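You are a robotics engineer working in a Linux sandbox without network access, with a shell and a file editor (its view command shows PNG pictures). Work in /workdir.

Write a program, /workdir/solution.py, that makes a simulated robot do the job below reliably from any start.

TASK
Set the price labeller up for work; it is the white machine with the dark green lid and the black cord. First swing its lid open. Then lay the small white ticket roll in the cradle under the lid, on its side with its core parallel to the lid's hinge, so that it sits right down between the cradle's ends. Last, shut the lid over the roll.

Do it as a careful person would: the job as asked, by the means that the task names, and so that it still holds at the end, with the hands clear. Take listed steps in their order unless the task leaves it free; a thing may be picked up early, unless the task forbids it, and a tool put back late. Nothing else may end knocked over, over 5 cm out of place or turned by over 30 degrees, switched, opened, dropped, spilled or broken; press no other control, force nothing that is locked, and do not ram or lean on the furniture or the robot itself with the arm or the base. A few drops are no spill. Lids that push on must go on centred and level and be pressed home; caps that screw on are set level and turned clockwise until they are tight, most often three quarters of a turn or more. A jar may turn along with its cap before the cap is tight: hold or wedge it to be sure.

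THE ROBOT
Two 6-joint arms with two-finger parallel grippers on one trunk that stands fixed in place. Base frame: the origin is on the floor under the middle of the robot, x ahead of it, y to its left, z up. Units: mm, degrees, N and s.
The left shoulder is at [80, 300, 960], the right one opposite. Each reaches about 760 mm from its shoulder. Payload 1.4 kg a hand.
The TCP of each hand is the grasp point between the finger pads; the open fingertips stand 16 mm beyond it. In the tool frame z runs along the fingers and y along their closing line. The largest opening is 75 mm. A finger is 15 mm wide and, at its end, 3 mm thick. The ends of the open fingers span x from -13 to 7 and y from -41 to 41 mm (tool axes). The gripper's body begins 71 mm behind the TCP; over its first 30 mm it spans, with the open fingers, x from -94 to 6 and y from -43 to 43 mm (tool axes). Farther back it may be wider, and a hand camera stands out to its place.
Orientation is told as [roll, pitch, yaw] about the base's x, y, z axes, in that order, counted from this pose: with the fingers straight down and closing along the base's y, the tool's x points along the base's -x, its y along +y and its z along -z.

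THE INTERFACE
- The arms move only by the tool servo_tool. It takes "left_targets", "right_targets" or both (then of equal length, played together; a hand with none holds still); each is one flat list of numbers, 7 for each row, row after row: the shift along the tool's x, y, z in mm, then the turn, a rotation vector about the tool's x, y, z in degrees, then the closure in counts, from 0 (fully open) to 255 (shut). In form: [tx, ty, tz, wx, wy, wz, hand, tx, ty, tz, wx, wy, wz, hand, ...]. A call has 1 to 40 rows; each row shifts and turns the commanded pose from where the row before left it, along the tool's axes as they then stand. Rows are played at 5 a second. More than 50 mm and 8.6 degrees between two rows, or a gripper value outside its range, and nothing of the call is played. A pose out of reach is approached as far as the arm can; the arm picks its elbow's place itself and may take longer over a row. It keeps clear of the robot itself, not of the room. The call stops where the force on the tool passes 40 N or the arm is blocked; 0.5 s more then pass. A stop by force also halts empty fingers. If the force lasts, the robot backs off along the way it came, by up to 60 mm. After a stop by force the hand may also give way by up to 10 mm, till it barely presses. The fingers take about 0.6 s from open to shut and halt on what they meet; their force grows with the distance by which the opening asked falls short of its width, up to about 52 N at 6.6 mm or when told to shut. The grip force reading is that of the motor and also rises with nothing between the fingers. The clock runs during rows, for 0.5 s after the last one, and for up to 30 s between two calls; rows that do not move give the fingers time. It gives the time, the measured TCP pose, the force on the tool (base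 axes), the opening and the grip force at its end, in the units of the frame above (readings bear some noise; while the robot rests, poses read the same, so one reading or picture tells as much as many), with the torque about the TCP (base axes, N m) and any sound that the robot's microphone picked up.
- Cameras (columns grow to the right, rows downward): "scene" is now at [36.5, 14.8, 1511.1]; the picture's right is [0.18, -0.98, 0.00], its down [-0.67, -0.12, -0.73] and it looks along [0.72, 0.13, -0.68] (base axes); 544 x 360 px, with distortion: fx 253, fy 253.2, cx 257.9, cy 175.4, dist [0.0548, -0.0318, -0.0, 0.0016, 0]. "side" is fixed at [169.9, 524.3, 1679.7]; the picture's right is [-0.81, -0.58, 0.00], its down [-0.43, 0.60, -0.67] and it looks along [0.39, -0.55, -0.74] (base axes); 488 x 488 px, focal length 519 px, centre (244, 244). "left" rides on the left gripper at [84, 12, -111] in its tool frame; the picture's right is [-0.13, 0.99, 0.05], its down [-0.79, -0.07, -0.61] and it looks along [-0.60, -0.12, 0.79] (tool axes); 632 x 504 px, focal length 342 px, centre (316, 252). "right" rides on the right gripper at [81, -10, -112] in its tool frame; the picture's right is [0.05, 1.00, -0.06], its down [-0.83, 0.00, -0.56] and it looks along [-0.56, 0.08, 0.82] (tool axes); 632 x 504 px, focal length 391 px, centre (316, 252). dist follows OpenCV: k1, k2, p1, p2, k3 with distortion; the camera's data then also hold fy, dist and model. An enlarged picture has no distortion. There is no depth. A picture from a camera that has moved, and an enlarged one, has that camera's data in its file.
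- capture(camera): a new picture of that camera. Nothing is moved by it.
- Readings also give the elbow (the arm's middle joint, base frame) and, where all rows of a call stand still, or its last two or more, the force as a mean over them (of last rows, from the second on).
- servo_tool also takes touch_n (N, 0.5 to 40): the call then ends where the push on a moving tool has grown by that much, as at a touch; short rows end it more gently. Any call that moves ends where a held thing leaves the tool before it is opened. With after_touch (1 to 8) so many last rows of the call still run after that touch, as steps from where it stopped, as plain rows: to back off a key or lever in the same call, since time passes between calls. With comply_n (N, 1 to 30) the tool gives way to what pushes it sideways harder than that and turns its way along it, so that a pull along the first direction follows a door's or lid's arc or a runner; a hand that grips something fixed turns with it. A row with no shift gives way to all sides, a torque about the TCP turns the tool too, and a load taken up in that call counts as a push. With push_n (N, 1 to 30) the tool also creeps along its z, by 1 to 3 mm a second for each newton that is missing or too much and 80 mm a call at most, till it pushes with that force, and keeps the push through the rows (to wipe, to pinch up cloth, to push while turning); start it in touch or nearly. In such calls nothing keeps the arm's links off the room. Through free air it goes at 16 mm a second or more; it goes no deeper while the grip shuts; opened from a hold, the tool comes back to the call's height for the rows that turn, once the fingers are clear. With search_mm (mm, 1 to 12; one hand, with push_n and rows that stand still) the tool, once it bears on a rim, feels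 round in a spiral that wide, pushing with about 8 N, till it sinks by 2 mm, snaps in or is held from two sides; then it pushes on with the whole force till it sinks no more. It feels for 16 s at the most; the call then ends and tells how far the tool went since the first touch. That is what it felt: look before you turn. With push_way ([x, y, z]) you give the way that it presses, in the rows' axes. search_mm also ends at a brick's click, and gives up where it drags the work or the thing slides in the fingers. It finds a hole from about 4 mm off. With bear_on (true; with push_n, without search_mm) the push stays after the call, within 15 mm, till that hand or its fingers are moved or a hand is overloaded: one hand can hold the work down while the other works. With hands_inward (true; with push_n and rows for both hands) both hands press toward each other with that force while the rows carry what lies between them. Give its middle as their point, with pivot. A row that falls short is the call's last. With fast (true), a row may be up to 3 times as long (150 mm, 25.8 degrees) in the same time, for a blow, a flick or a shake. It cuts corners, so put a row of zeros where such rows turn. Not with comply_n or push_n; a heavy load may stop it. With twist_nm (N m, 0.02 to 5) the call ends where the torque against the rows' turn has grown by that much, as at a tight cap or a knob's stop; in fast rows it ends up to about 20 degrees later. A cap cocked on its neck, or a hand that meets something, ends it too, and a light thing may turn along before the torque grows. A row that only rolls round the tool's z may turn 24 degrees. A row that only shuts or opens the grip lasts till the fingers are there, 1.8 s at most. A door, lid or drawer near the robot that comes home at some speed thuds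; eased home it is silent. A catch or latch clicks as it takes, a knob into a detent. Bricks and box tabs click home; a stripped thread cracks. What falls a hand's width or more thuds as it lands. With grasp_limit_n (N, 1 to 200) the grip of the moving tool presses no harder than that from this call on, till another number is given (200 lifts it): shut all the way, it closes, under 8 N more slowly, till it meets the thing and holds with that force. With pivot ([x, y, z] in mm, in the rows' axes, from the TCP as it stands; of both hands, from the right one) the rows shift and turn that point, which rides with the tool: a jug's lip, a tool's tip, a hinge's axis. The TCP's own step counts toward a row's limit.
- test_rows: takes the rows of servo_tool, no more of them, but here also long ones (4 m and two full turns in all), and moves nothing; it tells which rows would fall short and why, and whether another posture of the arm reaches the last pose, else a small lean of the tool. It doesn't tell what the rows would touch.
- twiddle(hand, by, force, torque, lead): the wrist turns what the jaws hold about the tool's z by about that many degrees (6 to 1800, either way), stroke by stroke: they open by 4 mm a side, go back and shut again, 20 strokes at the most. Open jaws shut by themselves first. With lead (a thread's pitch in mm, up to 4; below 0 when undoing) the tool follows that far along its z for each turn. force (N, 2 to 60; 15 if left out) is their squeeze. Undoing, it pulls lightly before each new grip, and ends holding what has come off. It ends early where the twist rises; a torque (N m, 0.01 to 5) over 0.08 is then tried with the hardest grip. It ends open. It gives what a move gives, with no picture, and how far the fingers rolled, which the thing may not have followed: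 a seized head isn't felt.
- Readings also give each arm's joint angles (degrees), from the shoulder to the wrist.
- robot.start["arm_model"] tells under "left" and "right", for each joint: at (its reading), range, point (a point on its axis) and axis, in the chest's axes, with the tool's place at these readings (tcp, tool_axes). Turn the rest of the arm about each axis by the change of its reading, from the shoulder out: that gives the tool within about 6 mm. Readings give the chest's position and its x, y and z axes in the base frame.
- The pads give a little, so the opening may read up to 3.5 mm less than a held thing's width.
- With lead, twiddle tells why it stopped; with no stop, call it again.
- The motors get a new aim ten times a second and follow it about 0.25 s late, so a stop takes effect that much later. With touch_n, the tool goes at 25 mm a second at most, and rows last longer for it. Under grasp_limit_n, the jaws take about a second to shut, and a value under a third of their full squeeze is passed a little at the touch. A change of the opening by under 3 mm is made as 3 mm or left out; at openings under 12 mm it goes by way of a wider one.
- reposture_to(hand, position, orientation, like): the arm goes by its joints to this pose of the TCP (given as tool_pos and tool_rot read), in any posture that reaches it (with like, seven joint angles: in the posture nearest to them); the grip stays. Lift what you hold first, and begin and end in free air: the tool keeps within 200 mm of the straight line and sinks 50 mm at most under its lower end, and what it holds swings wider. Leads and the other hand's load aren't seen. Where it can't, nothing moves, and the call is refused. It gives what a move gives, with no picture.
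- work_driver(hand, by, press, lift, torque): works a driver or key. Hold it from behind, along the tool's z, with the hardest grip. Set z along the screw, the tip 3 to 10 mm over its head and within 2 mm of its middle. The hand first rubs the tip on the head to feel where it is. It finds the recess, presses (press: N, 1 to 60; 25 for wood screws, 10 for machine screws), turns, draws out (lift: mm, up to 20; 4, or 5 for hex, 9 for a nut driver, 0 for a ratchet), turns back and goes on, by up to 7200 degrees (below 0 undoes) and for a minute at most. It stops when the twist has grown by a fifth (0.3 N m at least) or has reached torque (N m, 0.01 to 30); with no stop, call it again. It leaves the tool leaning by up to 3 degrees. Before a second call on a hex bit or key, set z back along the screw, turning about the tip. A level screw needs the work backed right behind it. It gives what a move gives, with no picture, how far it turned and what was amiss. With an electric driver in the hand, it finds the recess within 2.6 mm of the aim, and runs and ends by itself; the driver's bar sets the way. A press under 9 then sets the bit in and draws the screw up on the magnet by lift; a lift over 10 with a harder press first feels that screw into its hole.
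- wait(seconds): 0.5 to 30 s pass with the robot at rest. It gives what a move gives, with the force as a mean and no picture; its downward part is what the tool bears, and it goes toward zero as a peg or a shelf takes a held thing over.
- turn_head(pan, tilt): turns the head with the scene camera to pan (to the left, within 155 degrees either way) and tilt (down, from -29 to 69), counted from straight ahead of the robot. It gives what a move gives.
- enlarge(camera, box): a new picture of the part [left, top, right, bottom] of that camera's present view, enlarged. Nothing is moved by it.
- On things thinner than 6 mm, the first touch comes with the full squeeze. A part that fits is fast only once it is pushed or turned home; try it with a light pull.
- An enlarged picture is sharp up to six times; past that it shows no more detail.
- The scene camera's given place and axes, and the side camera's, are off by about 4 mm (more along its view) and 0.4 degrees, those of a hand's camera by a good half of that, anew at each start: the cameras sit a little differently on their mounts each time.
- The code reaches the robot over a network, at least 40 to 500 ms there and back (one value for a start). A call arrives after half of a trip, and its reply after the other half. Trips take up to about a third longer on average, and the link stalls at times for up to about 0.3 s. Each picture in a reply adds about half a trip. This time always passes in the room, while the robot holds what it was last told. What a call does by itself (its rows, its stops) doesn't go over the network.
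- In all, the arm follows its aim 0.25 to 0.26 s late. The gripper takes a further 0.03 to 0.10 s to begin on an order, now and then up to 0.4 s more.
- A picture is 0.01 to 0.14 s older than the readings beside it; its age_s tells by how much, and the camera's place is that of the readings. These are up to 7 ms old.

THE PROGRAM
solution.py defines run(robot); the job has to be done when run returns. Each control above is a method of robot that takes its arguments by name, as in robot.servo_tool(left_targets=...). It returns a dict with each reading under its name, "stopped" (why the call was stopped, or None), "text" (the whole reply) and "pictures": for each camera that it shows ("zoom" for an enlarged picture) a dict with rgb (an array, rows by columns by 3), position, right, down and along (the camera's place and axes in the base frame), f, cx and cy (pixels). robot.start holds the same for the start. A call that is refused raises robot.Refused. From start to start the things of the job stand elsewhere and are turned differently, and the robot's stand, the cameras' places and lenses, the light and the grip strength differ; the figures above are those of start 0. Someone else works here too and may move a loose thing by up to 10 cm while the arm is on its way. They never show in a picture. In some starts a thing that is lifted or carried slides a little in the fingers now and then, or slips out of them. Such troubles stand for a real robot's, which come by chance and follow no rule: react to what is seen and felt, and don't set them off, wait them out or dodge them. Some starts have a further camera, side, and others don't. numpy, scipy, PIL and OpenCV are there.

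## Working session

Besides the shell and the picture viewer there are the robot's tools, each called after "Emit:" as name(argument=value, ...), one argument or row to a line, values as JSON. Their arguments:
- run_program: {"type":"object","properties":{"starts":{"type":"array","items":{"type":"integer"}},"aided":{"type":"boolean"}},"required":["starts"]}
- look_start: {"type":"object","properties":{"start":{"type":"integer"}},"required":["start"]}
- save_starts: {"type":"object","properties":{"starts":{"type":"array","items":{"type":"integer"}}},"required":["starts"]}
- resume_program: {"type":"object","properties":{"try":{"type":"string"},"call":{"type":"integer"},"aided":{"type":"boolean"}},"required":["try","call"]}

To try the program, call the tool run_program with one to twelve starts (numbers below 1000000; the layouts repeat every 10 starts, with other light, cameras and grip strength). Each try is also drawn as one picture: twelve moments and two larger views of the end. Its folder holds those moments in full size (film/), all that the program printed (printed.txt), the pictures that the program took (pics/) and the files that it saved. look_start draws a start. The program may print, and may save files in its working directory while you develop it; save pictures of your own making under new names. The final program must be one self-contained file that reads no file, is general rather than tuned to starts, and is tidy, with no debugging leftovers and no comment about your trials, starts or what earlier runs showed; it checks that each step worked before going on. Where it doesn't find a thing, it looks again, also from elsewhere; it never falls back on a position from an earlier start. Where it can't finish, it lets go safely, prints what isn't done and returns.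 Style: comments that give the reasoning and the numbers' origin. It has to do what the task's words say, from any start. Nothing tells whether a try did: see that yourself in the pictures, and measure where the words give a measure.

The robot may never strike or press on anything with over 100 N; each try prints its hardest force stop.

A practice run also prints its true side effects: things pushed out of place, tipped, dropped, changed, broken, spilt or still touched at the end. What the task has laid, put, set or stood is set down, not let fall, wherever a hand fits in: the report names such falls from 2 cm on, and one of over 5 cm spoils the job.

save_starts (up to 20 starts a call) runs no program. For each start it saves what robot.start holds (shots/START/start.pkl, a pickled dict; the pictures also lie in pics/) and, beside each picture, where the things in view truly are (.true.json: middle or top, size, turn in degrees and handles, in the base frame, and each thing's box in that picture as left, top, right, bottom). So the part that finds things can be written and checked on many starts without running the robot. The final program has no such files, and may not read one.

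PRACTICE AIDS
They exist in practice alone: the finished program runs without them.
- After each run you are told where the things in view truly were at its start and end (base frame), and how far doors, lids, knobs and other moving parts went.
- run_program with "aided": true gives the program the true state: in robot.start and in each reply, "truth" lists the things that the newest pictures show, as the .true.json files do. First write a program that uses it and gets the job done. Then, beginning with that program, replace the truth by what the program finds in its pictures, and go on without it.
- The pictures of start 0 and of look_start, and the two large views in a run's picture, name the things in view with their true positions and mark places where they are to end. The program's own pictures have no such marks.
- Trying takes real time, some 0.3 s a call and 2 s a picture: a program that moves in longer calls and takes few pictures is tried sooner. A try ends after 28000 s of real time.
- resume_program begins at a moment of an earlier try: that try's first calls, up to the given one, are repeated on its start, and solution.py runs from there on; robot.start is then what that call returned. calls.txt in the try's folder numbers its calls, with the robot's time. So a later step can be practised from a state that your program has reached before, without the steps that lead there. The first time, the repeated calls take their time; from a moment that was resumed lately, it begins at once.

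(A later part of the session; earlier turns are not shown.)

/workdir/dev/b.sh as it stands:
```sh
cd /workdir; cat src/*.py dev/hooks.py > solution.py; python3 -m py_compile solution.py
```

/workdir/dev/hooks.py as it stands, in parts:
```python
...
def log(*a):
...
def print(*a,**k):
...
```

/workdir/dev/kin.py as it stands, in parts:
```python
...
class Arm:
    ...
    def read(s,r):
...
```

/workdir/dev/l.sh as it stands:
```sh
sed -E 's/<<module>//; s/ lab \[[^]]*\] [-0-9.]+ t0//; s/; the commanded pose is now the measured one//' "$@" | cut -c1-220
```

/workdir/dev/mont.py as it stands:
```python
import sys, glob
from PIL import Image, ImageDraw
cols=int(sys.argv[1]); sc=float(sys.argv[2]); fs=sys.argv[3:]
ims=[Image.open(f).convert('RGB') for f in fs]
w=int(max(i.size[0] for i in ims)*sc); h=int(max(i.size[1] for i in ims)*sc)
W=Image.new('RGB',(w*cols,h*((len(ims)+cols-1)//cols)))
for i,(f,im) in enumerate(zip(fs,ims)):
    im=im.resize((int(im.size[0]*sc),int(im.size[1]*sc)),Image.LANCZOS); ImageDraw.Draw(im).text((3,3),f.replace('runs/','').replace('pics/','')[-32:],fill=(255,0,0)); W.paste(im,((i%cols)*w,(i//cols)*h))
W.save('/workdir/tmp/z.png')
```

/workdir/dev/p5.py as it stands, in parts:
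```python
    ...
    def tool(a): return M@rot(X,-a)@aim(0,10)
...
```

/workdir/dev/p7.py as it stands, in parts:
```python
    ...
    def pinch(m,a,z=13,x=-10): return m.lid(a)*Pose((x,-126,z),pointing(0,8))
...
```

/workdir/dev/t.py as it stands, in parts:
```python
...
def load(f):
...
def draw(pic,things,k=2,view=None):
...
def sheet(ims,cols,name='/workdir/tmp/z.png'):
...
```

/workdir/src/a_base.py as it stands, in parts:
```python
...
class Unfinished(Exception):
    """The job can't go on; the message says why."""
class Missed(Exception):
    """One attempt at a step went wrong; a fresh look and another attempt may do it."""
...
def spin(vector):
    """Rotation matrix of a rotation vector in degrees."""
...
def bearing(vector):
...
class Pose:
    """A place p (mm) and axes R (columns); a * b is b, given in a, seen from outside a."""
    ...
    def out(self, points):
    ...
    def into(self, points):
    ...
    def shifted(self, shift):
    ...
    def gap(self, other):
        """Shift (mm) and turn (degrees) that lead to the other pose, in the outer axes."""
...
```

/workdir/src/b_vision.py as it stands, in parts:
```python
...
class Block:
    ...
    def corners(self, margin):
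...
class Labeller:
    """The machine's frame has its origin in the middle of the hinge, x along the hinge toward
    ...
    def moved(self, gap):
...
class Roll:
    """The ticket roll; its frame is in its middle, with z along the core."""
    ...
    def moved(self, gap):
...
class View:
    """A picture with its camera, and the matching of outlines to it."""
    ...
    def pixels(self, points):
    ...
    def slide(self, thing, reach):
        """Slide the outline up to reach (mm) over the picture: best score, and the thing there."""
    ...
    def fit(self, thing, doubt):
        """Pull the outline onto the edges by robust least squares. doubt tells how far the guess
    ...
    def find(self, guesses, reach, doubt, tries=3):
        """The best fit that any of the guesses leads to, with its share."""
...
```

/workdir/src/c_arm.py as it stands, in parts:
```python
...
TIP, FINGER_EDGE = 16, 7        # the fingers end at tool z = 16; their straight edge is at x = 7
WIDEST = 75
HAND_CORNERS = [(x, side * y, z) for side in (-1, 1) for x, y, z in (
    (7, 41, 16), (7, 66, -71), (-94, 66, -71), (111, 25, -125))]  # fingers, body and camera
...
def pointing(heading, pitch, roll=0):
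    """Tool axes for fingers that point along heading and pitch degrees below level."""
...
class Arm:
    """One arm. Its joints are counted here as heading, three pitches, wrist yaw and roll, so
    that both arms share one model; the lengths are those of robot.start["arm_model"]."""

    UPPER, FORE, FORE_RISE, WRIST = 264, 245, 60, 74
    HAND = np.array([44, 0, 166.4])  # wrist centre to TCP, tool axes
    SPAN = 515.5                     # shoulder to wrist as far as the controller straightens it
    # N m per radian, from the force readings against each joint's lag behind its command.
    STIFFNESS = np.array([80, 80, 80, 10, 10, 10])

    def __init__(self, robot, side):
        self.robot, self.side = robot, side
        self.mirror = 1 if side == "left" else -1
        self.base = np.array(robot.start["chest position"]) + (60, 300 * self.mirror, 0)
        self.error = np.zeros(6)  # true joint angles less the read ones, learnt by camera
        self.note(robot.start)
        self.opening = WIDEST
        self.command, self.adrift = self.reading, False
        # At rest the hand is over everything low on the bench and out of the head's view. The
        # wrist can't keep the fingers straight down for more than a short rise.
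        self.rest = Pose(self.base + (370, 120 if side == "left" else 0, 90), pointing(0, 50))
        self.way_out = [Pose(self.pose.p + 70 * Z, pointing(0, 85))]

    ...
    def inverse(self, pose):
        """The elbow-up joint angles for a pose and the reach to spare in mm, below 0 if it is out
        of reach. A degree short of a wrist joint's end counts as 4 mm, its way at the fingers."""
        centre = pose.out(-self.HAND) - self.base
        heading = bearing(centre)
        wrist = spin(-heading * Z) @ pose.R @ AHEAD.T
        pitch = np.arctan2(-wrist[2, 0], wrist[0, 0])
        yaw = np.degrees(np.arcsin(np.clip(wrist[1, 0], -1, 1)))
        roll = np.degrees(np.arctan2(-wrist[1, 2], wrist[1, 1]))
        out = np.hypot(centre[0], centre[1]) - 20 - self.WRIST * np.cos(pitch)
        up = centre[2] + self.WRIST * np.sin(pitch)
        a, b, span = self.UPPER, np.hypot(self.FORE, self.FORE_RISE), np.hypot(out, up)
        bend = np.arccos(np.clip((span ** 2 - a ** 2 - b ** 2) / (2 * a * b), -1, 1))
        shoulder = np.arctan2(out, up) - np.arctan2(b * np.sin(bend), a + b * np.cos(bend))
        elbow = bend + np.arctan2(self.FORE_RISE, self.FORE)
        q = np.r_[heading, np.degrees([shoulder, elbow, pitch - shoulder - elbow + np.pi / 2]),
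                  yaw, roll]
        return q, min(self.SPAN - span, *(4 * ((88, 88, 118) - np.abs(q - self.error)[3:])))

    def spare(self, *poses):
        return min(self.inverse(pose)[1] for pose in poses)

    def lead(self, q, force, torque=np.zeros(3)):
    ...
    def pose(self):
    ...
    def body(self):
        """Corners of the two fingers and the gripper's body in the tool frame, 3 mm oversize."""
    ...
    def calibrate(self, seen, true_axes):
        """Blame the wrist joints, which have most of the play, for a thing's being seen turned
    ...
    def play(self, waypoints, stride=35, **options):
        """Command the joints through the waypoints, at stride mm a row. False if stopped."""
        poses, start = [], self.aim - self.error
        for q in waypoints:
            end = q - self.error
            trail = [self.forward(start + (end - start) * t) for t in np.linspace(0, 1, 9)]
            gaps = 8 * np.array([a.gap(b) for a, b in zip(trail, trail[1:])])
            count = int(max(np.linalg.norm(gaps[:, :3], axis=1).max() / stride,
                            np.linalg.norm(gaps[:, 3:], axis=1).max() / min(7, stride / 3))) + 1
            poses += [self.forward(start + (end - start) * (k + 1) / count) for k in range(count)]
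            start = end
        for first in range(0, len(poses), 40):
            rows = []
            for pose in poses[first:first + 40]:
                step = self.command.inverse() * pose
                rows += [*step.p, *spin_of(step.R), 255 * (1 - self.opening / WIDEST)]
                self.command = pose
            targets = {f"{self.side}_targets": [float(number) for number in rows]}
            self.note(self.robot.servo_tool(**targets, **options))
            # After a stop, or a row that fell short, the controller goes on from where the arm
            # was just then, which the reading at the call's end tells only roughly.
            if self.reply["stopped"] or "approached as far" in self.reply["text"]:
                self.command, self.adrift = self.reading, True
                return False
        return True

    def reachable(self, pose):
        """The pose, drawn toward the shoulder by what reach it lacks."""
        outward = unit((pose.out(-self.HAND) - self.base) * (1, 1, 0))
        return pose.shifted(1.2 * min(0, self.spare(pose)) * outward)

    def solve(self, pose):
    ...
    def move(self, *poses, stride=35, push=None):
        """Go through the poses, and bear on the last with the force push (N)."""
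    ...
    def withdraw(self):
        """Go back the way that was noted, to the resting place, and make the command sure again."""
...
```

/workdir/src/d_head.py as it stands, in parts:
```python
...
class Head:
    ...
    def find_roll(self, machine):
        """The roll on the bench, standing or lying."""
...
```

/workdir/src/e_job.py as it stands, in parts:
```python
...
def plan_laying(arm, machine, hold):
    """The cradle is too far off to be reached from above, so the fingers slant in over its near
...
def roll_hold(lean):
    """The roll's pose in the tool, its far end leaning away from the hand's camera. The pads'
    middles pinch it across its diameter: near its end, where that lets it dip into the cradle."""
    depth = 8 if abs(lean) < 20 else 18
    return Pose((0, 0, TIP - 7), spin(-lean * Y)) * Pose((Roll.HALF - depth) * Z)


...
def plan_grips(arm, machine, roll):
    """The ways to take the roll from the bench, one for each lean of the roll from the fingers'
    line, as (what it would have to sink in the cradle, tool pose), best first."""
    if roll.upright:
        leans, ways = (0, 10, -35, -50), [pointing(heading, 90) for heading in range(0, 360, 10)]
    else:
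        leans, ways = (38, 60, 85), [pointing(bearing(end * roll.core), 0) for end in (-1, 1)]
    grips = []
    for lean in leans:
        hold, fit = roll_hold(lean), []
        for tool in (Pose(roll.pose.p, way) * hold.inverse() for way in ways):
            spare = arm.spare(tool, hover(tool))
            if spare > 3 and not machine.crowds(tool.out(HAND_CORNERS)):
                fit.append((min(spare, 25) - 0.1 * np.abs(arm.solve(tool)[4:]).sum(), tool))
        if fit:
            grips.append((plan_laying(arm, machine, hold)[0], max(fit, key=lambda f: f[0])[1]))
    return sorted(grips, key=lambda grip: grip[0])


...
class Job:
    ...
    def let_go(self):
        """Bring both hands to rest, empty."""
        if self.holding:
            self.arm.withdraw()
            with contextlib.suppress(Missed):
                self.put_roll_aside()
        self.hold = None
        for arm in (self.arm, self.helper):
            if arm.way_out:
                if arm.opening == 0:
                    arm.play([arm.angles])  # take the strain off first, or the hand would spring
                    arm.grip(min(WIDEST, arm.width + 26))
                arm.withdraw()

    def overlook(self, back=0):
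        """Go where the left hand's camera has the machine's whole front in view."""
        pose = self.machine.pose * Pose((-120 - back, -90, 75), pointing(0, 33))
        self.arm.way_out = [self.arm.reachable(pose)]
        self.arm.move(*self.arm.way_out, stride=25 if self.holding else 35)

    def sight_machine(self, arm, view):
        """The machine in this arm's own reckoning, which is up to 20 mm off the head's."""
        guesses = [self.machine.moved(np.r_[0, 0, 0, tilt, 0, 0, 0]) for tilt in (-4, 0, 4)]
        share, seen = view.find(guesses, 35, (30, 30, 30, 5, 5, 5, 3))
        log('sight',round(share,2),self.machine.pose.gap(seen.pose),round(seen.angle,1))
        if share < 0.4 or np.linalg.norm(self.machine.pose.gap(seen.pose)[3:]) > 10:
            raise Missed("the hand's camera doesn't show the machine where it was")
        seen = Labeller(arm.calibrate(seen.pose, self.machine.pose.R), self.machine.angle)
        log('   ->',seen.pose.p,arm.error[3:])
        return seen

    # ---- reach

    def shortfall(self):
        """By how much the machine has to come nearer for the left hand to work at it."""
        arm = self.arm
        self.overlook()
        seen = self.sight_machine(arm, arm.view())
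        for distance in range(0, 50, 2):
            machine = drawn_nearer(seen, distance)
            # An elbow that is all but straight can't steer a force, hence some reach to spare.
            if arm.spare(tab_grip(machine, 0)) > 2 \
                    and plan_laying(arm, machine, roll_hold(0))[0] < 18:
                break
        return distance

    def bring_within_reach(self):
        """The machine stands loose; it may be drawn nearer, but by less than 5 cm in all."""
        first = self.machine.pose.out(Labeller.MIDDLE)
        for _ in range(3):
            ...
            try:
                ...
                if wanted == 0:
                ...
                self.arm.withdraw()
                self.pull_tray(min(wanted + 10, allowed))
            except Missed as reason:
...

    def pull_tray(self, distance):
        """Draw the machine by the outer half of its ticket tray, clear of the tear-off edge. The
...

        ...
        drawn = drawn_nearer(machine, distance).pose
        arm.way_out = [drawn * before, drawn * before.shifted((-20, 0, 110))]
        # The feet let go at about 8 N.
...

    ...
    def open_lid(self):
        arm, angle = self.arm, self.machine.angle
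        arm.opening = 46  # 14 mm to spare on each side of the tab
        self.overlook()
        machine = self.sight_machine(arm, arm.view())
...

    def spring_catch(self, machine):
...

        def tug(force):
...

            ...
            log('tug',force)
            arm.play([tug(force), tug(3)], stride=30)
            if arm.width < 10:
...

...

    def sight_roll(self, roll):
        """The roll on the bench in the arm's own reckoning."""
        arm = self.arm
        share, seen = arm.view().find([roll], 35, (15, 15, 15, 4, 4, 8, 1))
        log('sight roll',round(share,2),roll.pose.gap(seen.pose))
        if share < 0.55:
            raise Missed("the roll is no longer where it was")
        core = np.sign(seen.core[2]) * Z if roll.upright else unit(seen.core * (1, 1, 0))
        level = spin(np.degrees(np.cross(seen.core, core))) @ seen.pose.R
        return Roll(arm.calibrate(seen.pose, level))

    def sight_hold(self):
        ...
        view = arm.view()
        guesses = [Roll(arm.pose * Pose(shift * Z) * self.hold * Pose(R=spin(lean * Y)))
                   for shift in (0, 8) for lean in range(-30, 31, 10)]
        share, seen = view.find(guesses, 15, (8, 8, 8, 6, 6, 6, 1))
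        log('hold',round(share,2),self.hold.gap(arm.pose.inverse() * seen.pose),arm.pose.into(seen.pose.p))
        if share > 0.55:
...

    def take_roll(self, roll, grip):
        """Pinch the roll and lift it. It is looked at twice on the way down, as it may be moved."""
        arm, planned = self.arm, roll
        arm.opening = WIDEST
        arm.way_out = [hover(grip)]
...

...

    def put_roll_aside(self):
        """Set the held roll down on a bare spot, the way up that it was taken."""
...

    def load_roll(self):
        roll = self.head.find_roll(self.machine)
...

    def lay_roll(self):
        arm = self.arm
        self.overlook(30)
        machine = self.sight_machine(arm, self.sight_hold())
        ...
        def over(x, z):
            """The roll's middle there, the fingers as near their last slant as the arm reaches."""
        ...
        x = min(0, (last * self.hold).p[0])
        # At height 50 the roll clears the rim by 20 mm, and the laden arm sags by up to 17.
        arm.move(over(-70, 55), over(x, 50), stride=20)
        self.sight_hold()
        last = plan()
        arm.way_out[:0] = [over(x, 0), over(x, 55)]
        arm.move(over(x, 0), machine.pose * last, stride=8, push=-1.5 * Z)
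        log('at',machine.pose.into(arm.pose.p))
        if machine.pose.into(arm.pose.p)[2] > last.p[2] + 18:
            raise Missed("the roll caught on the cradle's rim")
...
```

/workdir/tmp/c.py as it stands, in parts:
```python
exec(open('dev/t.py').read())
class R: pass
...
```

View /workdir/tmp/z.png

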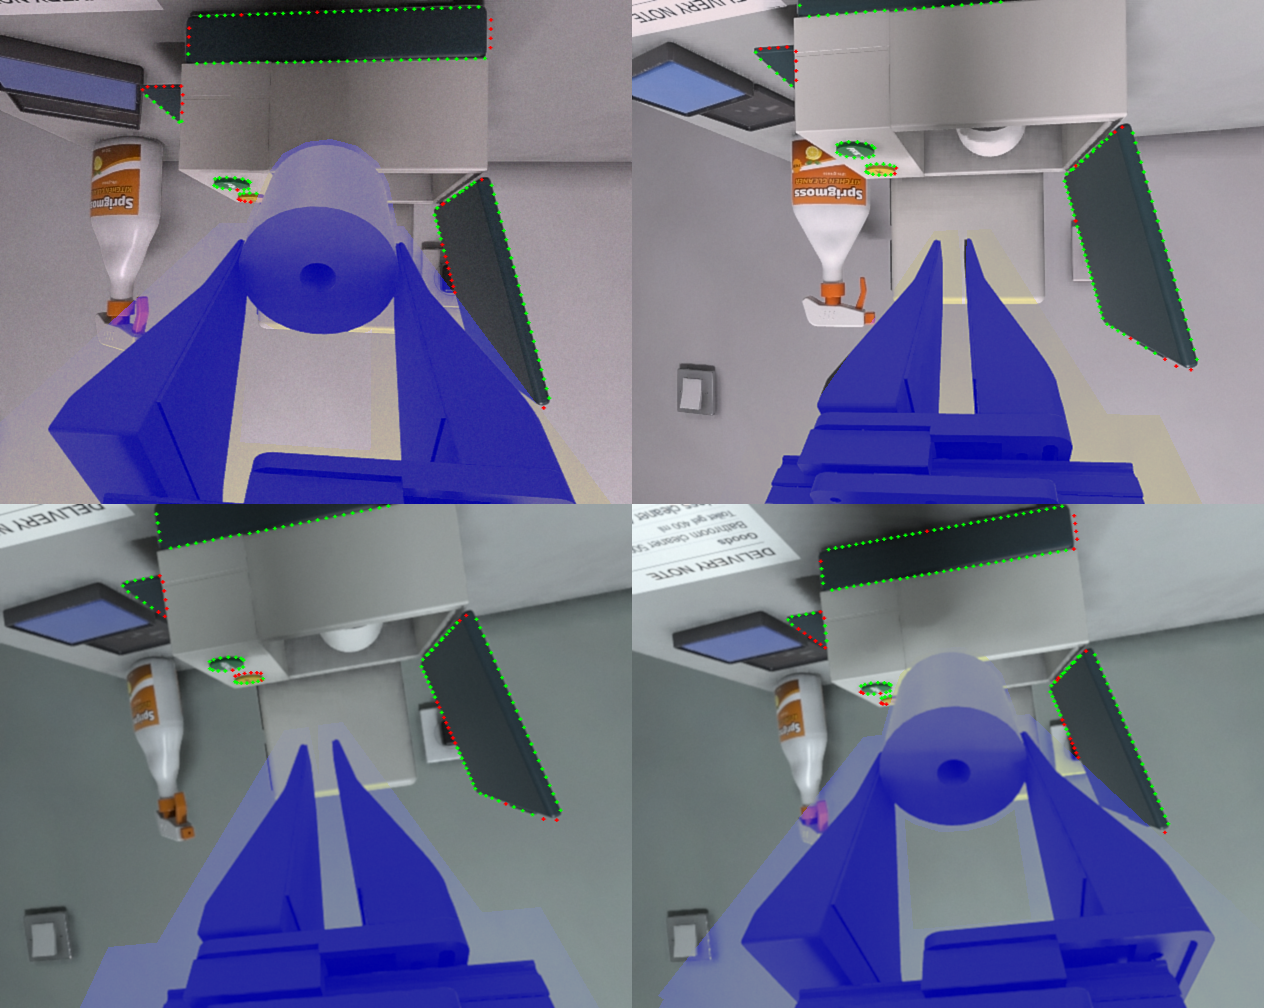

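```bash
cd /workdir && ls runs/018_start4/pics/*left.png | xargs -n1 basename | tr '\n' ' '; cat > tmp/r.py <<'E'
exec(open('dev/t.py').read())
ims=[]
for f in sorted(glob.glob('runs/018_start4/pics/*left.png'))[4:9:1]:
    pic=load(f); v=View(pic); roll=Roll(Pose((496,97,901)))
    share,seen=v.find([roll],35,(15,15,15,4,4,8,1))
    print(f,round(share,2),roll.pose.gap(seen.pose),v.camera.p)
    c=v.pixels(seen.pose.p).astype(int)*3
    ims.append(draw(pic,[seen],3,v)[max(0,c[1]-270):c[1]+270,max(0,c[0]-270):c[0]+270])
sheet(ims[::2],3)
E
python3 tmp/r.py
```

```text
000_left.png 008_left.png 028_left.png 030_left.png 057_left.png 070_left.png 081_left.png 092_left.png 103_left.png 112_left.png 121_left.png 130_left.png runs/018_start4/pics/057_left.png 0.91 [-1.6 -5.  -5.6  4.1 -1.9 -0. ] [ 498.3   45.  1111.3]
runs/018_start4/pics/070_left.png 0.92 [-1.6 -4.7 -5.4  4.1 -2.1 -0. ] [ 499.4   48.1 1102.4]
runs/018_start4/pics/081_left.png 0.92 [-1.7 -4.3 -4.9  4.6 -1.6 -0. ] [ 506.9   50.9 1098.6]
runs/018_start4/pics/092_left.png 0.89 [-1.5 -4.3 -4.9  4.4 -2.1 -0. ] [ 503.3   50.8 1097. ]
runs/018_start4/pics/103_left.png 0.93 [-1.3 -4.5 -5.   4.1 -1.8 -0. ] [ 502.9   49.6 1098.5]
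```

View /workdir/tmp/z.png

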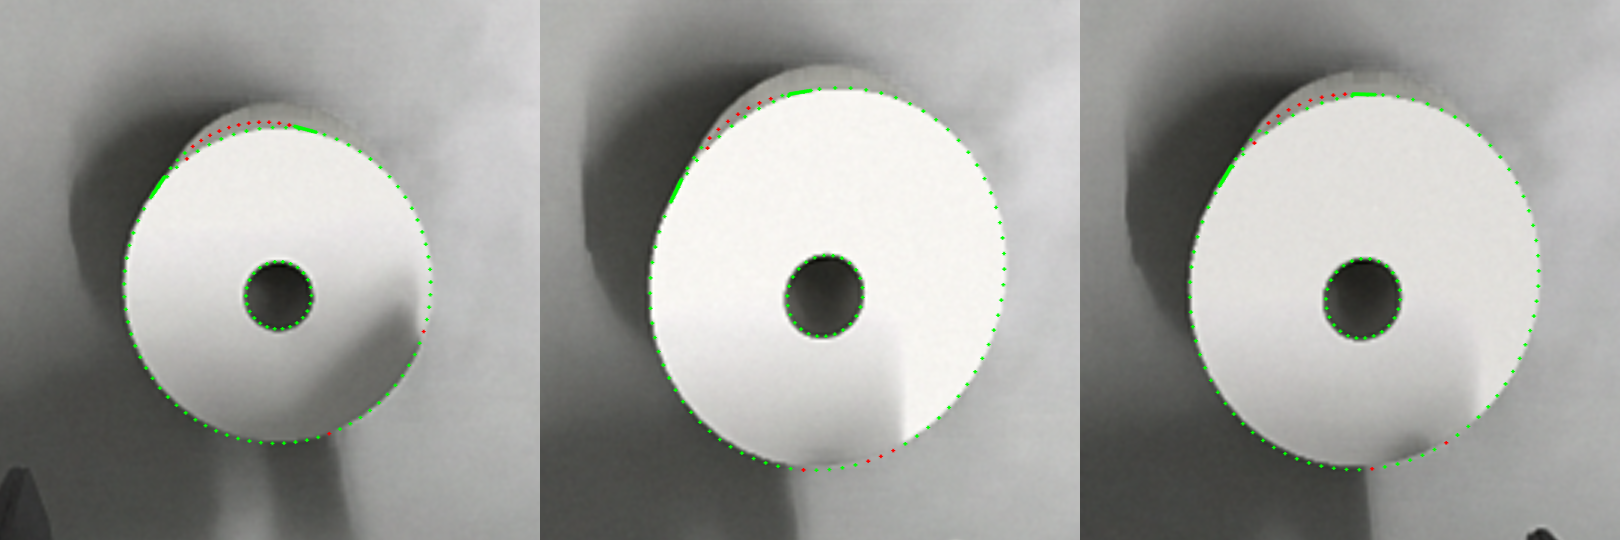

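```bash
cd /workdir && cat > dev/ed.py <<'E'
def ed(p,*pairs):
    p='/workdir/src/'+p; s=open(p).read()
    for a,b in zip(pairs[::2],pairs[1::2]):
        assert s.count(a)==1,(s.count(a),a)
        s=s.replace(a,b)
    open(p,'w').write(s)
def meth(p,name,text):
    """replace a def (method or function) by text"""
    import re
    p='/workdir/src/'+p; L=open(p).read().split('\n')
    i=[k for k,l in enumerate(L) if re.match(r'\s*def '+name+r'\(',l)]; assert len(i)==1,(name,i); i=i[0]
    ind=len(L[i])-len(L[i].lstrip()); j=i+1
    while j<len(L) and (not L[j].strip() or len(L[j])-len(L[j].lstrip())>ind): j+=1
    while not L[j-1].strip(): j-=1
    L[i:j]=text.strip('\n').split('\n') if text else []
    open(p,'w').write('\n'.join(L))
E
python3 - <<'E'
exec(open('dev/ed.py').read())
ed('c_arm.py',
'''    SPAN = 515.5                     # shoulder to wrist as far as the controller straightens it
''','''    SPAN = 513.5                     # shoulder to wrist; any straighter, friction reads as 40 N
    WRIST_RANGE = np.array([88, 88, 118])
''',
'''        self.opening = WIDEST
        self.command, self.adrift''','''        self.opening = WIDEST
        # How far (degrees) the camera sees out beyond the fingers' line; its bracket varies.
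        view = View(robot.start["pictures"][side])
        x, _, z = view.camera.R @ (0, -view.centre[1], view.focal[1]) @ self.reading.R
        self.outlook = bearing((z, x))
        self.command, self.adrift''',
'''        """The elbow-up joint angles for a pose and the reach to spare in mm, below 0 if it is out
        of reach. A degree short of a wrist joint's end counts as 4 mm, its way at the fingers."""''',
'''        """The elbow-up joint angles for a pose, and how much farther (mm) the arm can stretch."""''',
'''        return q, min(self.SPAN - span, *(4 * ((88, 88, 118) - np.abs(q - self.error)[3:])))

    def spare(self, *poses):
        return min(self.inverse(pose)[1] for pose in poses)
''','''        return q, self.SPAN - span

    def spare(self, *poses):
        """The reach to spare in mm, below 0 if a pose is out of reach. A degree short of a wrist
        joint's end counts as 4 mm, its way at the fingers."""
        return min(min(stretch, *(4 * (self.WRIST_RANGE - np.abs(q - self.error)[3:])))
                   for q, stretch in map(self.inverse, poses))
''',
'''        """Command the joints through the waypoints, at stride mm a row. False if stopped."""
        poses, start = [], self.aim - self.error
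        for q in waypoints:
            end = q - self.error
''','''        """Command the joints through the waypoints, at stride mm a row (one for all, or one for
        each). False if stopped."""
        poses, start = [], self.aim - self.error
        for q, length in zip(waypoints, np.broadcast_to(stride, len(waypoints))):
            end = q - self.error
            end[3:] = np.clip(end[3:], -self.WRIST_RANGE, self.WRIST_RANGE)
            turn = np.clip(7, length / 6, length / 3)  # a row's limits are 8.6 degrees to 50 mm
''',
'''.max() / stride,
                            np.linalg.norm(gaps[:, 3:], axis=1).max() / min(7, stride / 3))) + 1''',
'''.max() / length,
                            np.linalg.norm(gaps[:, 3:], axis=1).max() / turn)) + 1''',
'1.2 * min(0, self.spare(pose)) * outward','1.2 * min(0, self.inverse(pose)[1]) * outward')
meth('e_job.py','overlook','''
    def overlook(self):
        """Go where the left hand's camera has the machine's whole front in view: from there the
        foot of the plinth lies up to 38 degrees below level."""
        arm = self.arm
        pose = self.machine.pose * Pose((-150, -90, 60), pointing(0, 38 - arm.outlook))
        arm.way_out = [arm.reachable(pose)]
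        arm.move(*arm.way_out, stride=25 if self.holding else 35)
''')
meth('e_job.py','sight_machine','''
    def sight_machine(self, arm, view):
        """The machine in this arm's own reckoning, which is up to 25 mm off the head's."""
        doubt = (30, 30, 30, 5, 5, 5, 2)
        guesses = [self.machine.moved(np.r_[x, 0, 0, tilt, 0, 0, 0])
                   for x in (-25, 0, 25) for tilt in (-4, 0, 4)]
        rough = view.find(guesses, 35, doubt, tries=6)[1]
        guesses = [rough.moved(np.r_[0, 0, 0, 0, pitch, yaw, 0])
                   for pitch in (-2, 0, 2) for yaw in (-2, 0, 2)]
        share, seen = view.find(guesses, 8, doubt, tries=9)
        log('sight',round(share,2),self.machine.pose.gap(seen.pose),round(seen.angle,1))
        if share < 0.55 or np.linalg.norm(self.machine.pose.gap(seen.pose)[3:]) > 10:
            raise Missed("the hand's camera doesn't show the machine where it was")
        seen = Labeller(arm.calibrate(seen.pose, self.machine.pose.R), self.machine.angle)
        log('   ->',seen.pose.p,arm.error[3:])
        return seen
''')
meth('e_job.py','sight_roll','''
    def sight_roll(self, roll):
        """The roll on the bench in the arm's own reckoning."""
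        guesses = [Roll(roll.pose.shifted(height * Z)) for height in (-12, 0, 12)]
        share, seen = self.arm.view().find(guesses, 35, (15, 15, 15, 0.1, 0.1, 8, 1))
        log('sight roll',round(share,2),roll.pose.gap(seen.pose))
        if share < 0.55:
            raise Missed("the roll is no longer where it was")
        return seen
''')
ed('e_job.py','self.overlook(30)','self.overlook()',
'arm.play([tug(force), tug(3)], stride=30)','arm.play([tug(force), tug(force), tug(3)], stride=(40, 40, 140), fast=True)',
'[drawn * before, drawn * before.shifted((-20, 0, 110))]','[drawn * pinch.shifted(shift) for shift in ((-12, -35, 0), (-20, -45, 110))]',
'wanted + 10','wanted + 14',
'''        arm.move(over(x, 0), machine.pose * last, stride=8, push=-1.5 * Z)
''','''        with contextlib.suppress(Missed):  # a stop is no harm if the hand has got there
            arm.move(over(x, 0), machine.pose * last, stride=8, push=-1.5 * Z)
''',
'if machine.pose.into(arm.pose.p)[2] > last.p[2] + 18:','if np.abs(machine.pose.into(arm.pose.p) - last.p).max() > 18:')
E
sh dev/b.sh
```

```text
(no output)
```

Emit:
run_program(
  starts=[9,4,19,15],
  aided=true,
)

```text
start 9: the program ran to its end; ended at 154 s after 86 calls; force stops 0; side effects: none; picture: runs/019_start9/film.png
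truly, at the start (base frame, mm): labeller roll lid middle [773.0, 14.0, 967.0], turned to -0.0 degrees (shut 0.0, open 105.0); ticket roll middle [487.0, 0.0, 890.0], turned 66.0 degrees; delivery note middle [616.0, -200.0, 862.0], turned -97.0 degrees; right bench drawer middle [484.0, 87.0, 742.0], slid to 0.0 (shut 0.0, open 330.0); ink pad middle [779.0, -255.0, 870.0], turned -95.0 degrees; print key middle [734.0, -69.0, 963.0], slid to -0.0 (shut 0.0, open 2.0)
truly, at the end (base frame, mm): labeller roll lid middle [746.0, 26.0, 967.0], turned to -0.0 degrees (shut 0.0, open 105.0); ticket roll middle [739.0, 28.0, 924.0], turned -109.0 degrees; delivery note middle [616.0, -200.0, 862.0], turned -97.0 degrees; print key middle [689.0, -46.0, 963.0], slid to -0.0 (shut 0.0, open 2.0); ink pad middle [779.0, -255.0, 870.0], turned -95.0 degrees; clear key middle [741.0, -64.0, 963.0], slid to -0.0 (shut 0.0, open 2.0)
truly, parts that move: labeller roll lid turns from 0 (shut) to 105 (open) degrees: -0 at the start, -0 to 105 on the way, -0 at the end; right bench drawer slides from 0 (shut) to 330 (open) mm: 0 at the start, 0 to 0 on the way, 0 at the end; print key slides from 0 (shut) to 2 (open) mm: -0 at the start, -0 to -0 on the way, -0 at the end; clear key slides from 0 (shut) to 2 (open) mm: -0 at the start, -0 to -0 on the way, -0 at the end; surface spray trigger turns from 0 (shut) to 20 (open) degrees: -0 at the start, -0 to -0 on the way, -0 at the end

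start 4: the program ran to its end; ended at 177 s after 86 calls; force stops 0; side effects: none; picture: runs/019_start4/film.png
truly, at the start (base frame, mm): labeller roll lid middle [784.0, 176.0, 975.0], turned to -0.0 degrees (shut 0.0, open 105.0); ticket roll middle [494.0, 93.0, 897.0], turned 117.0 degrees; right bench drawer middle [487.0, 202.0, 750.0], slid to 0.0 (shut 0.0, open 330.0); delivery note middle [663.0, -60.0, 869.0], turned -87.0 degrees
truly, at the end (base frame, mm): labeller roll lid middle [772.0, 178.0, 975.0], turned to -0.0 degrees (shut 0.0, open 105.0); ticket roll middle [775.0, 181.0, 932.0], turned -92.0 degrees; right bench drawer middle [487.0, 202.0, 750.0], slid to 0.0 (shut 0.0, open 330.0); delivery note middle [663.0, -60.0, 869.0], turned -87.0 degrees; boxed bulb middle [721.0, 725.0, 926.0], turned -114.0 degrees
truly, parts that move: labeller roll lid turns from 0 (shut) to 105 (open) degrees: -0 at the start, -0 to 105 on the way, -0 at the end; right bench drawer slides from 0 (shut) to 330 (open) mm: 0 at the start, 0 to 0 on the way, 0 at the end; print key slides from 0 (shut) to 2 (open) mm: -0 at the start, -0 to -0 on the way, -0 at the end; clear key slides from 0 (shut) to 2 (open) mm: -0 at the start, -0 to -0 on the way, -0 at the end; surface spray trigger turns from 0 (shut) to 20 (open) degrees: -0 at the start, -0 to -0 on the way, -0 at the end

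start 19: the program ran to its end; ended at 173 s after 85 calls; force stops 0; side effects: none; picture: runs/019_start19/film.png
truly, at the start (base frame, mm): labeller roll lid middle [773.0, 14.0, 967.0], turned to -0.0 degrees (shut 0.0, open 105.0); ticket roll middle [487.0, 0.0, 890.0], turned 66.0 degrees; delivery note middle [616.0, -200.0, 862.0], turned -97.0 degrees; right bench drawer middle [484.0, 87.0, 742.0], slid to 0.0 (shut 0.0, open 330.0); ink pad middle [779.0, -255.0, 870.0], turned -95.0 degrees; print key middle [734.0, -69.0, 963.0], slid to -0.0 (shut 0.0, open 2.0)
truly, at the end (base frame, mm): labeller roll lid middle [746.0, 16.0, 967.0], turned to -0.0 degrees (shut 0.0, open 105.0); ticket roll middle [750.0, 21.0, 924.0], turned -108.0 degrees; delivery note middle [616.0, -200.0, 862.0], turned -97.0 degrees; print key middle [690.0, -57.0, 963.0], slid to -0.0 (shut 0.0, open 2.0); ink pad middle [779.0, -255.0, 870.0], turned -95.0 degrees; clear key middle [742.0, -74.0, 963.0], slid to -0.0 (shut 0.0, open 2.0)
truly, parts that move: labeller roll lid turns from 0 (shut) to 105 (open) degrees: -0 at the start, -0 to 105 on the way, -0 at the end; right bench drawer slides from 0 (shut) to 330 (open) mm: 0 at the start, 0 to 0 on the way, 0 at the end; print key slides from 0 (shut) to 2 (open) mm: -0 at the start, -0 to -0 on the way, -0 at the end; clear key slides from 0 (shut) to 2 (open) mm: -0 at the start, -0 to -0 on the way, -0 at the end; surface spray trigger turns from 0 (shut) to 20 (open) degrees: -0 at the start, -0 to -0 on the way, -0 at the end

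start 15: the program ran to its end; ended at 139 s after 84 calls; force stops 0; side effects: none; picture: runs/019_start15/film.png
truly, at the start (base frame, mm): labeller roll lid middle [768.0, 42.0, 980.0], turned to 10.1 degrees (shut 0.0, open 105.0); ticket roll middle [504.0, -40.0, 891.0], turned 85.0 degrees; labeller roll bay top [767.0, 43.0, 898.0], turned 3.0 degrees; delivery note middle [646.0, -195.0, 863.0], turned -87.0 degrees; right bench drawer middle [471.0, 67.0, 743.0], slid to 0.0 (shut 0.0, open 330.0); boxed bulb middle [686.0, 579.0, 920.0], turned -18.0 degrees; ink pad middle [840.0, -254.0, 871.0], turned -79.0 degrees; print key middle [742.0, -47.0, 964.0], slid to -0.0 (shut 0.0, open 2.0)
truly, at the end (base frame, mm): labeller roll lid middle [736.0, 51.0, 968.0], turned to -0.0 degrees (shut 0.0, open 105.0); ticket roll middle [728.0, 58.0, 926.0], turned 83.0 degrees; delivery note middle [646.0, -195.0, 863.0], turned -87.0 degrees; boxed bulb middle [686.0, 579.0, 920.0], turned -18.0 degrees; toilet gel cap middle [714.0, 676.0, 1057.0], turned -117.0 degrees; print key middle [693.0, -30.0, 964.0], slid to -0.0 (shut 0.0, open 2.0); toilet gel bottle middle [714.0, 676.0, 957.0], turned -117.0 degrees; clear key middle [748.0, -38.0, 964.0], slid to -0.0 (shut 0.0, open 2.0); ink pad middle [840.0, -254.0, 871.0], turned -79.0 degrees
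truly, parts that move: labeller roll lid turns from 0 (shut) to 105 (open) degrees: 10.1 at the start, -0 to 105 on the way, -0 at the end; right bench drawer slides from 0 (shut) to 330 (open) mm: 0 at the start, 0 to 0 on the way, 0 at the end; print key slides from 0 (shut) to 2 (open) mm: -0 at the start, -0 to -0 on the way, -0 at the end; clear key slides from 0 (shut) to 2 (open) mm: -0 at the start, -0 to -0 on the way, -0 at the end; surface spray trigger turns from 0 (shut) to 20 (open) degrees: -0 at the start, -0 to -0 on the way, -0 at the end
```

```bash
cd /workdir && python3 dev/s.py 019; for s in 9 4; do grep -E "spring_catch|^tug" runs/019_start$s/log.txt | sh dev/l.sh | tail -6; done
```

```text
019_start15 H(762,114,2)10 m85 want34/42 m66 tray w10.0 H(744,123,-9)10 want0/6 m81 d-8 H105 ROLL(490,-44) r82 r85 aside H105 ROLL(429,203) r98 r96 h95(2,-3,3°) m92 sink16 h98 sink16 dz0 H105 b95(-10,-61,0.01) m89 press20 click H-0
019_start19 H(789,77,-7)-0 m81 want44/42 m69 tray w8.5 H(775,77,-20)-1 want0/5 m84 d-8 tug14.5 H106 ROLL(488,-5) r92 r94 aside H106 ROLL(430,189) r85 r86 h96 m86 sink27 h95 sink27 dz5 H105 b95(5,-60,0.00) m81 press20 click H-0
019_start4 H(782,250,3)-0 m74 want4/42 m79 tray w7.9 H(776,252,-1)-0 m74 want0/29 m74 d-8 tug17.5 H106 ROLL(496,97) r77 r73 aside H106 ROLL(444,199) r74 r76 h92 m79 sink16 h96 sink17 dz1 H106 b96(4,-63,-0.01) m82 press20 click H-0
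019_start9 H(778,74,-7)-0 m83 want48/42 m83 tray w9.2 H(762,83,-18)-0 want0/6 m85 d-8 tug14.5 H(767,81,-19)106 ROLL(482,-7) r87 r92 aside H106 ROLL(422,187) r85 r90 h98 m94 sink28 h36(0,6,-3°) sink28 dz3 H106 b97(-7,-67,0.00) m90 press25 click H-0
tug 11
l 50.0 spring_catch<open_lid at [740.5 -22.5 982.8] lag [ -1.2  12.8 -47.6] F [ 2.2 -2.  -3.2] w 18.6 lid 0.1 @[763, 90, 966] roll [484, -1, 890] t0
tug 13
l 52.0 spring_catch<open_lid at [740.5 -23.  984.4] lag [ -1.2  12.3 -47.5] F [ 9.  -4.5 -1.9] w 18.6 lid 0.1 @[763, 90, 966] roll [484, -1, 890] t0
tug 14.5
l 54.2 spring_catch<open_lid at [ 744.2  -22.4 1009.4] lag [  3.3  13.7 -22.7] F [-1.1  1.5 -2.4] w 18.9 lid 10.6 @[767, 86, 966] roll [484, -1, 890] t0
tug 14.5
l 61.8 spring_catch<open_lid at [765.3 117.6 985.6] lag [ -2.6  10.1 -48.4] F [ 2.8 -1.6 -2.8] w 18.7 lid 0.1 @[774, 244, 974] roll [494, 93, 897] t0
tug 16
l 64.3 spring_catch<open_lid at [765.6 117.6 986.3] lag [ -2.4  10.5 -48.4] F [-0.9  0.8 -2.1] w 18.7 lid 0.1 @[774, 244, 974] roll [494, 93, 897] t0
tug 17.5
l 67.0 spring_catch<open_lid at [ 765.3  118.9 1004.9] lag [ -2.9  11.8 -29. ] F [ 2.6  0.1 -3. ] w 18.7 lid 8.8 @[774, 243, 974] roll [494, 93, 897] t0
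```

```bash
cd /workdir && grep -o "^[lr] [0-9.]* [a-z_<]*\|roll \[[^]]*\]" runs/019_start15/log.txt | paste - - | awk '{k=$5$6$7; if(k!=p) print; p=k}' | head -5; grep -B2 -A8 -m1 "^plan" runs/019_start9/log.txt | sh dev/l.sh; cat > tmp/p.py <<'E'
exec(open('dev/t.py').read())
class R: pass
r=R(); r.start=pickle.load(open(f'shots/9/start.pkl','rb')); arm=Arm(r,'left')
for p,yaw in (((790,92,963),-19),((780,92,963),-19),((770,92,963),-19),((777,333,969),6)):
    m=Labeller(Pose(p,spin(yaw*Z)),105)
    print([(l,round(float(plan_laying(arm,m,roll_hold(l))[0]),1)) for l in (10,0,-5,-10,-15,-19)])
E
python3 tmp/p.py
```

```text
l 2.4 withdraw<let_go	roll [504, -40, 891]
r 34.9 withdraw<let_go	roll [493, -50, 891]
roll [490.3 -43.9 888.2]	l 63.0 move<take_roll
roll [493, -50, 891]	l 64.4 move<take_roll
roll [493, -50, 891]	l 65.1 move<settle
sight 0.94 [19.2 13.4  2.3  0.6  0.4  0.7] 105.8
   -> [788.   88.1 968.4] [-3.6  1.   1. ]
plan 28.160774501031284 [-25.1 -65.   -6.7] [ 1.   0.  -0.3] [  1.2 -64.9 -13.8]
l 112.7 move<lay_roll at [ 739.5   35.  1016.4] lag [-2.6 -0.6 -6.8] F [-13.6   5.6  -2.3] w 55.0 lid 105.0 @[768, 88, 966] roll [744, 16, 994] t58
hold 0.36 [ 0.1 -2.2  5.6  0.7 -3.1 -0.1] [-1.3 -2.  32.9]
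plan 28.160774501031284 [-25.1 -65.   -6.7] [ 1.   0.  -0.3] [  1.2 -64.9 -13.8]
l 115.6 move<lay_roll at [744.3  35.7 964.7] lag [ 6.2 -1.4 22.3] F [-4.5  1.3  0.4] w 55.0 lid 105.0 @[768, 88, 966] roll [750, 17, 940] t54
at [-24.4 -63.8  -3.8]
l 116.6 grip<lay_roll at [744.6  36.7 964.6] lag [ 6.4 -0.9 22.4] F [-1.  -1.4  1. ] w 66.0 lid 105.0 @[768, 88, 966] roll [739, 26, 924] t90
l 121.8 withdraw<let_go at [ 434.   420.3 1053.5] lag [3.7 0.2 3. ] F [3.5 0.1 1.3] w 66.0 lid 105.0 @[768, 88, 966] roll [739, 26, 924] t90
HEAD machine [767.4  81.  963.2] -19.0 105.8
[(10, 29.4), (0, 26.0), (-5, 24.2), (-10, 22.4), (-15, 22.9), (-19, 26.1)]
[(10, 26.3), (0, 22.2), (-5, 20.6), (-10, 19.0), (-15, 22.9), (-19, 26.1)]
[(10, 21.9), (0, 19.1), (-5, 16.8), (-10, 17.6), (-15, 22.9), (-19, 26.1)]
[(10, 18.5), (0, 14.5), (-5, 14.4), (-10, 17.6), (-15, 22.9), (-19, 26.1)]
```

```bash
cd /workdir && ls runs/019_start9/pics/*left.png | xargs -n1 basename | tr '\n' ' '; grep -B3 -m1 "^hold" runs/019_start9/log.txt | sh dev/l.sh; python3 dev/mont.py 2 1 $(ls runs/019_start9/pics/*left.png | tail -3 | head -2)
```

```text
000_left.png 007_left.png 025_left.png 048_left.png 052_left.png 070_left.png 073_left.png 084_left.png 086_left.png 096_left.png l 104.4 grip<take_roll at [437.7 196.3 911.9] lag [ 0.6 -1.1 -3.7] F [ 1.4 -0.2  0.1] w 55.2 lid 105.0 @[768, 88, 966] roll [425, 193, 890] t0
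l 105.6 move<take_roll at [436.1 197.7 927. ] lag [-1.7  1.  -8.1] F [-4.8  1.9 -3.1] w 55.2 lid 105.0 @[768, 88, 966] roll [423, 193, 905] t1
l 109.2 move<overlook at [ 589.6   48.1 1018.3] lag [-6.5  3.5 -5. ] F [-1.5  0.8 -1.9] w 55.2 lid 105.0 @[768, 88, 966] roll [588, 36, 1001] t46
hold 0.98 [-1.6 -0.   1.1  0.7 -0.2 -0. ] [-1.3  0.1 27.3]
```

View /workdir/tmp/z.png

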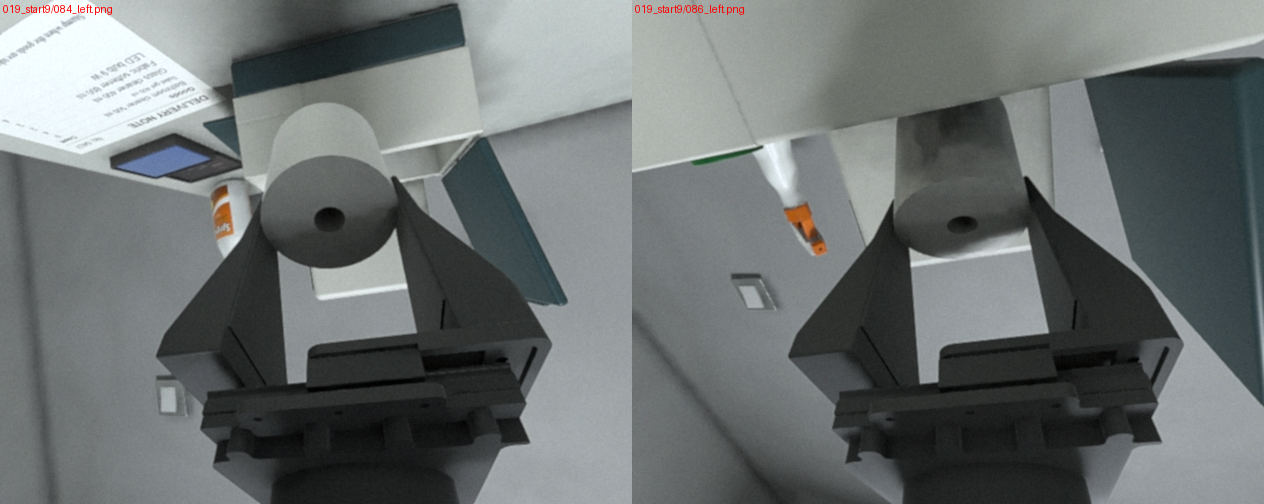

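```bash
cd /workdir && cat > tmp/h.py <<'E'
exec(open('dev/t.py').read())
class R: pass
r=R(); r.start=pickle.load(open(f'shots/9/start.pkl','rb')); arm=Arm(r,'left')
mount=arm.reading.inverse()*View(r.start['pictures']['left']).camera
pic=load('runs/019_start9/pics/086_left.png'); v=View(pic); tool=v.camera*mount.inverse()
arm.width=55
for c in arm.body(): v.hide(tool.out(c))
hold=Pose((-1.3,0.1,27.3))
ims=[]
for hide in (0,1):
    if hide:
        m=Pose((788-15,88.1-5,968.4-12),spin(-19*Z))
        for w in Labeller.NEAR_WALLS[:1]: v.hide(m.out(w.corners(5)))
    pad=Pose((0,0,TIP-7))
    guesses=[Roll(tool*Pose((0,0,TIP-7+shift),spin(lean*Y))*pad.inverse()*hold) for shift in (0,6) for lean in range(-30,41,7)]
    t=time.time()
    res=[v.fit(v.slide(g,10)[1],(8,3,8,2,6,2,1)) for g in guesses]
    print([(round(float(s),2),round(float(hold.gap(tool.inverse()*q.pose)[4]))) for s,q in res],time.time()-t)
    share,seen=max(res,key=lambda s:s[0]); print(hold.gap(tool.inverse()*seen.pose))
    ims.append(draw(pic,[seen],2,v)[100:600,400:900])
sheet(ims,2)
E
python3 tmp/h.py
```

```text
[(0.16, -25), (0.27, -21), (0.3, -14), (0.36, -8), (0.37, 3), (0.38, 3), (0.7, 17), (0.67, 17), (0.48, 21), (0.42, 29), (0.37, 43), (0.24, -32), (0.24, -23), (0.33, -19), (0.32, -8), (0.36, -3), (0.31, 4), (0.7, 17), (0.46, 19), (0.49, 22), (0.41, 29), (0.29, 39)] 0.18334197998046875
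[ 5.6 -0.  -1.5 -0.  17.  -1.3]
[(0.16, -25), (0.27, -21), (0.3, -14), (0.36, -8), (0.4, 4), (0.38, 3), (0.79, 17), (0.78, 17), (0.58, 22), (0.5, 30), (0.5, 45), (0.24, -32), (0.24, -23), (0.33, -19), (0.32, -8), (0.36, -3), (0.31, 4), (0.79, 17), (0.53, 19), (0.56, 22), (0.51, 30), (0.29, 39)] 0.17962908744812012
[ 5.6 -0.  -1.5 -0.  17.  -1.3]
```

View /workdir/tmp/z.png

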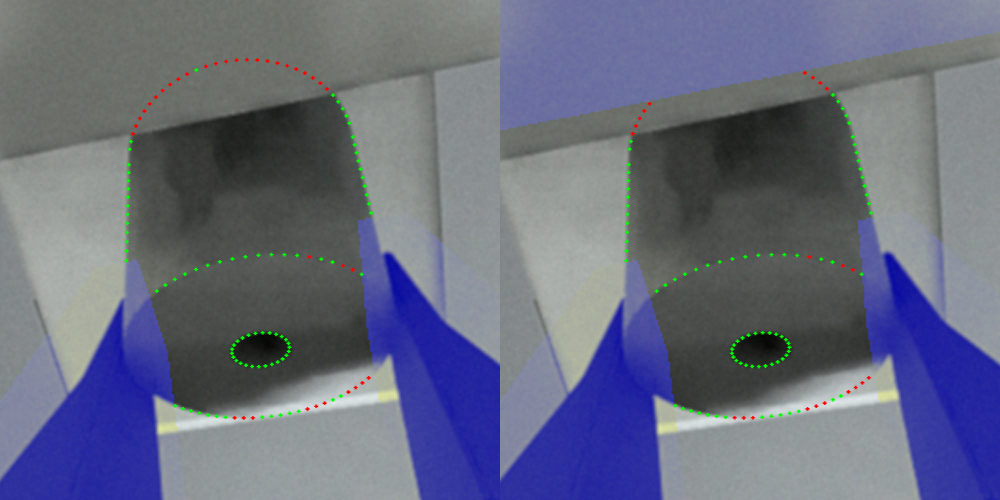

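```bash
cd /workdir && python3 - <<'E'
exec(open('dev/ed.py').read())
ed('e_job.py',
'''        guesses = [Roll(arm.pose * Pose(shift * Z) * self.hold * Pose(R=spin(lean * Y)))
                   for shift in (0, 8) for lean in range(-30, 31, 10)]
        share, seen = view.find(guesses, 15, (8, 8, 8, 6, 6, 6, 1))
''','''        slides = [Pose((PAD + out) * Z, spin(swing * Y)) * Pose(-PAD * Z)
                  for out in (0, 6) for swing in range(-28, 50, 7)]
        share, seen = view.find([Roll(arm.pose * slide * self.hold) for slide in slides], 10,
                                (8, 3, 8, 2, 6, 2, 1), tries=len(slides))
''',
'Pose((0, 0, TIP - 7), spin(-lean * Y))','Pose(PAD * Z, spin(-lean * Y))',
'(0, 10, -35, -50), [pointing(heading, 90) for heading in range(0, 360, 10)]','(0, -8, 10, -35, -50), [pointing(turn, 90) for turn in range(0, 360, 10)]',
'> 0.51:','> 0.48:',
'Pose((-150, -90, 60), pointing(0, 38 - arm.outlook))','Pose((-155, -90, 70), pointing(0, 38 - arm.outlook))',
'''        # At height 50 the roll clears the rim by 20 mm, and the laden arm sags by up to 17.
        arm.move(over(-70, 55), over(x, 50), stride=20)
''','''        # At height 75 the roll clears the rim by 40 mm; the laden arm sags by up to 25.
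        arm.move(over(-100, 75), over(x, 70), stride=20)
''',
'''                self.arm.withdraw()
                self.pull_tray(''','''                self.arm.withdraw()
                self.clear_front(340)  # the pulling hand's camera comes back as far as 290 mm
                self.pull_tray(''',
'''        arm, angle = self.arm, self.machine.angle
        arm.opening = 46''','''        arm, angle = self.arm, self.machine.angle
        self.clear_front(220)  # the hand's camera hangs low, up to 170 mm short of the tab
        arm.opening = 46''',
'''    def take_roll(self, roll, grip):
        """Pinch the roll and lift it. It is looked at twice on the way down, as it may be moved."""
        arm, planned = self.arm, roll
''','''    def take_roll(self, roll):
        """Pinch the roll and lift it. It is looked at twice on the way down, as it may be moved."""
        arm, planned = self.arm, roll
        grips = plan_grips(arm, self.machine, roll)
        log('roll',roll.pose.p,roll.core,[float(round(g[0],1)) for g in grips],grips and arm.solve(grips[0][1]))
        if not grips:
            raise Unfinished("the roll is out of reach")
        grip = grips[0][1]
''')
meth('e_job.py','load_roll','''
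    def clear_front(self, distance):
        """Set the roll aside if it stands within that distance before the middle of the bay."""
        roll = self.head.find_roll(self.machine)
        x, y, _ = self.machine.pose.into(roll.pose.p)
        if x > -distance and -330 < y < 0:
            self.take_roll(roll)
            self.put_roll_aside()
            self.let_go()

    def load_roll(self):
        """Take the roll to the cradle, or first to where it can be gripped better."""
        self.take_roll(self.head.find_roll(self.machine))
        sink = plan_laying(self.arm, self.machine, self.hold)[0]
        better = plan_grips(self.arm, self.machine, Roll(self.aside * self.hold))
        if sink > 16 and better and better[0][0] < sink - 3:
            self.put_roll_aside()
        else:
            self.lay_roll()
''')
ed('c_arm.py','WIDEST = 75\n','PAD = 9                         # tool z of the middle of their pads\nWIDEST = 75\n')
E
sh dev/b.sh
```

```text
(no output)
```

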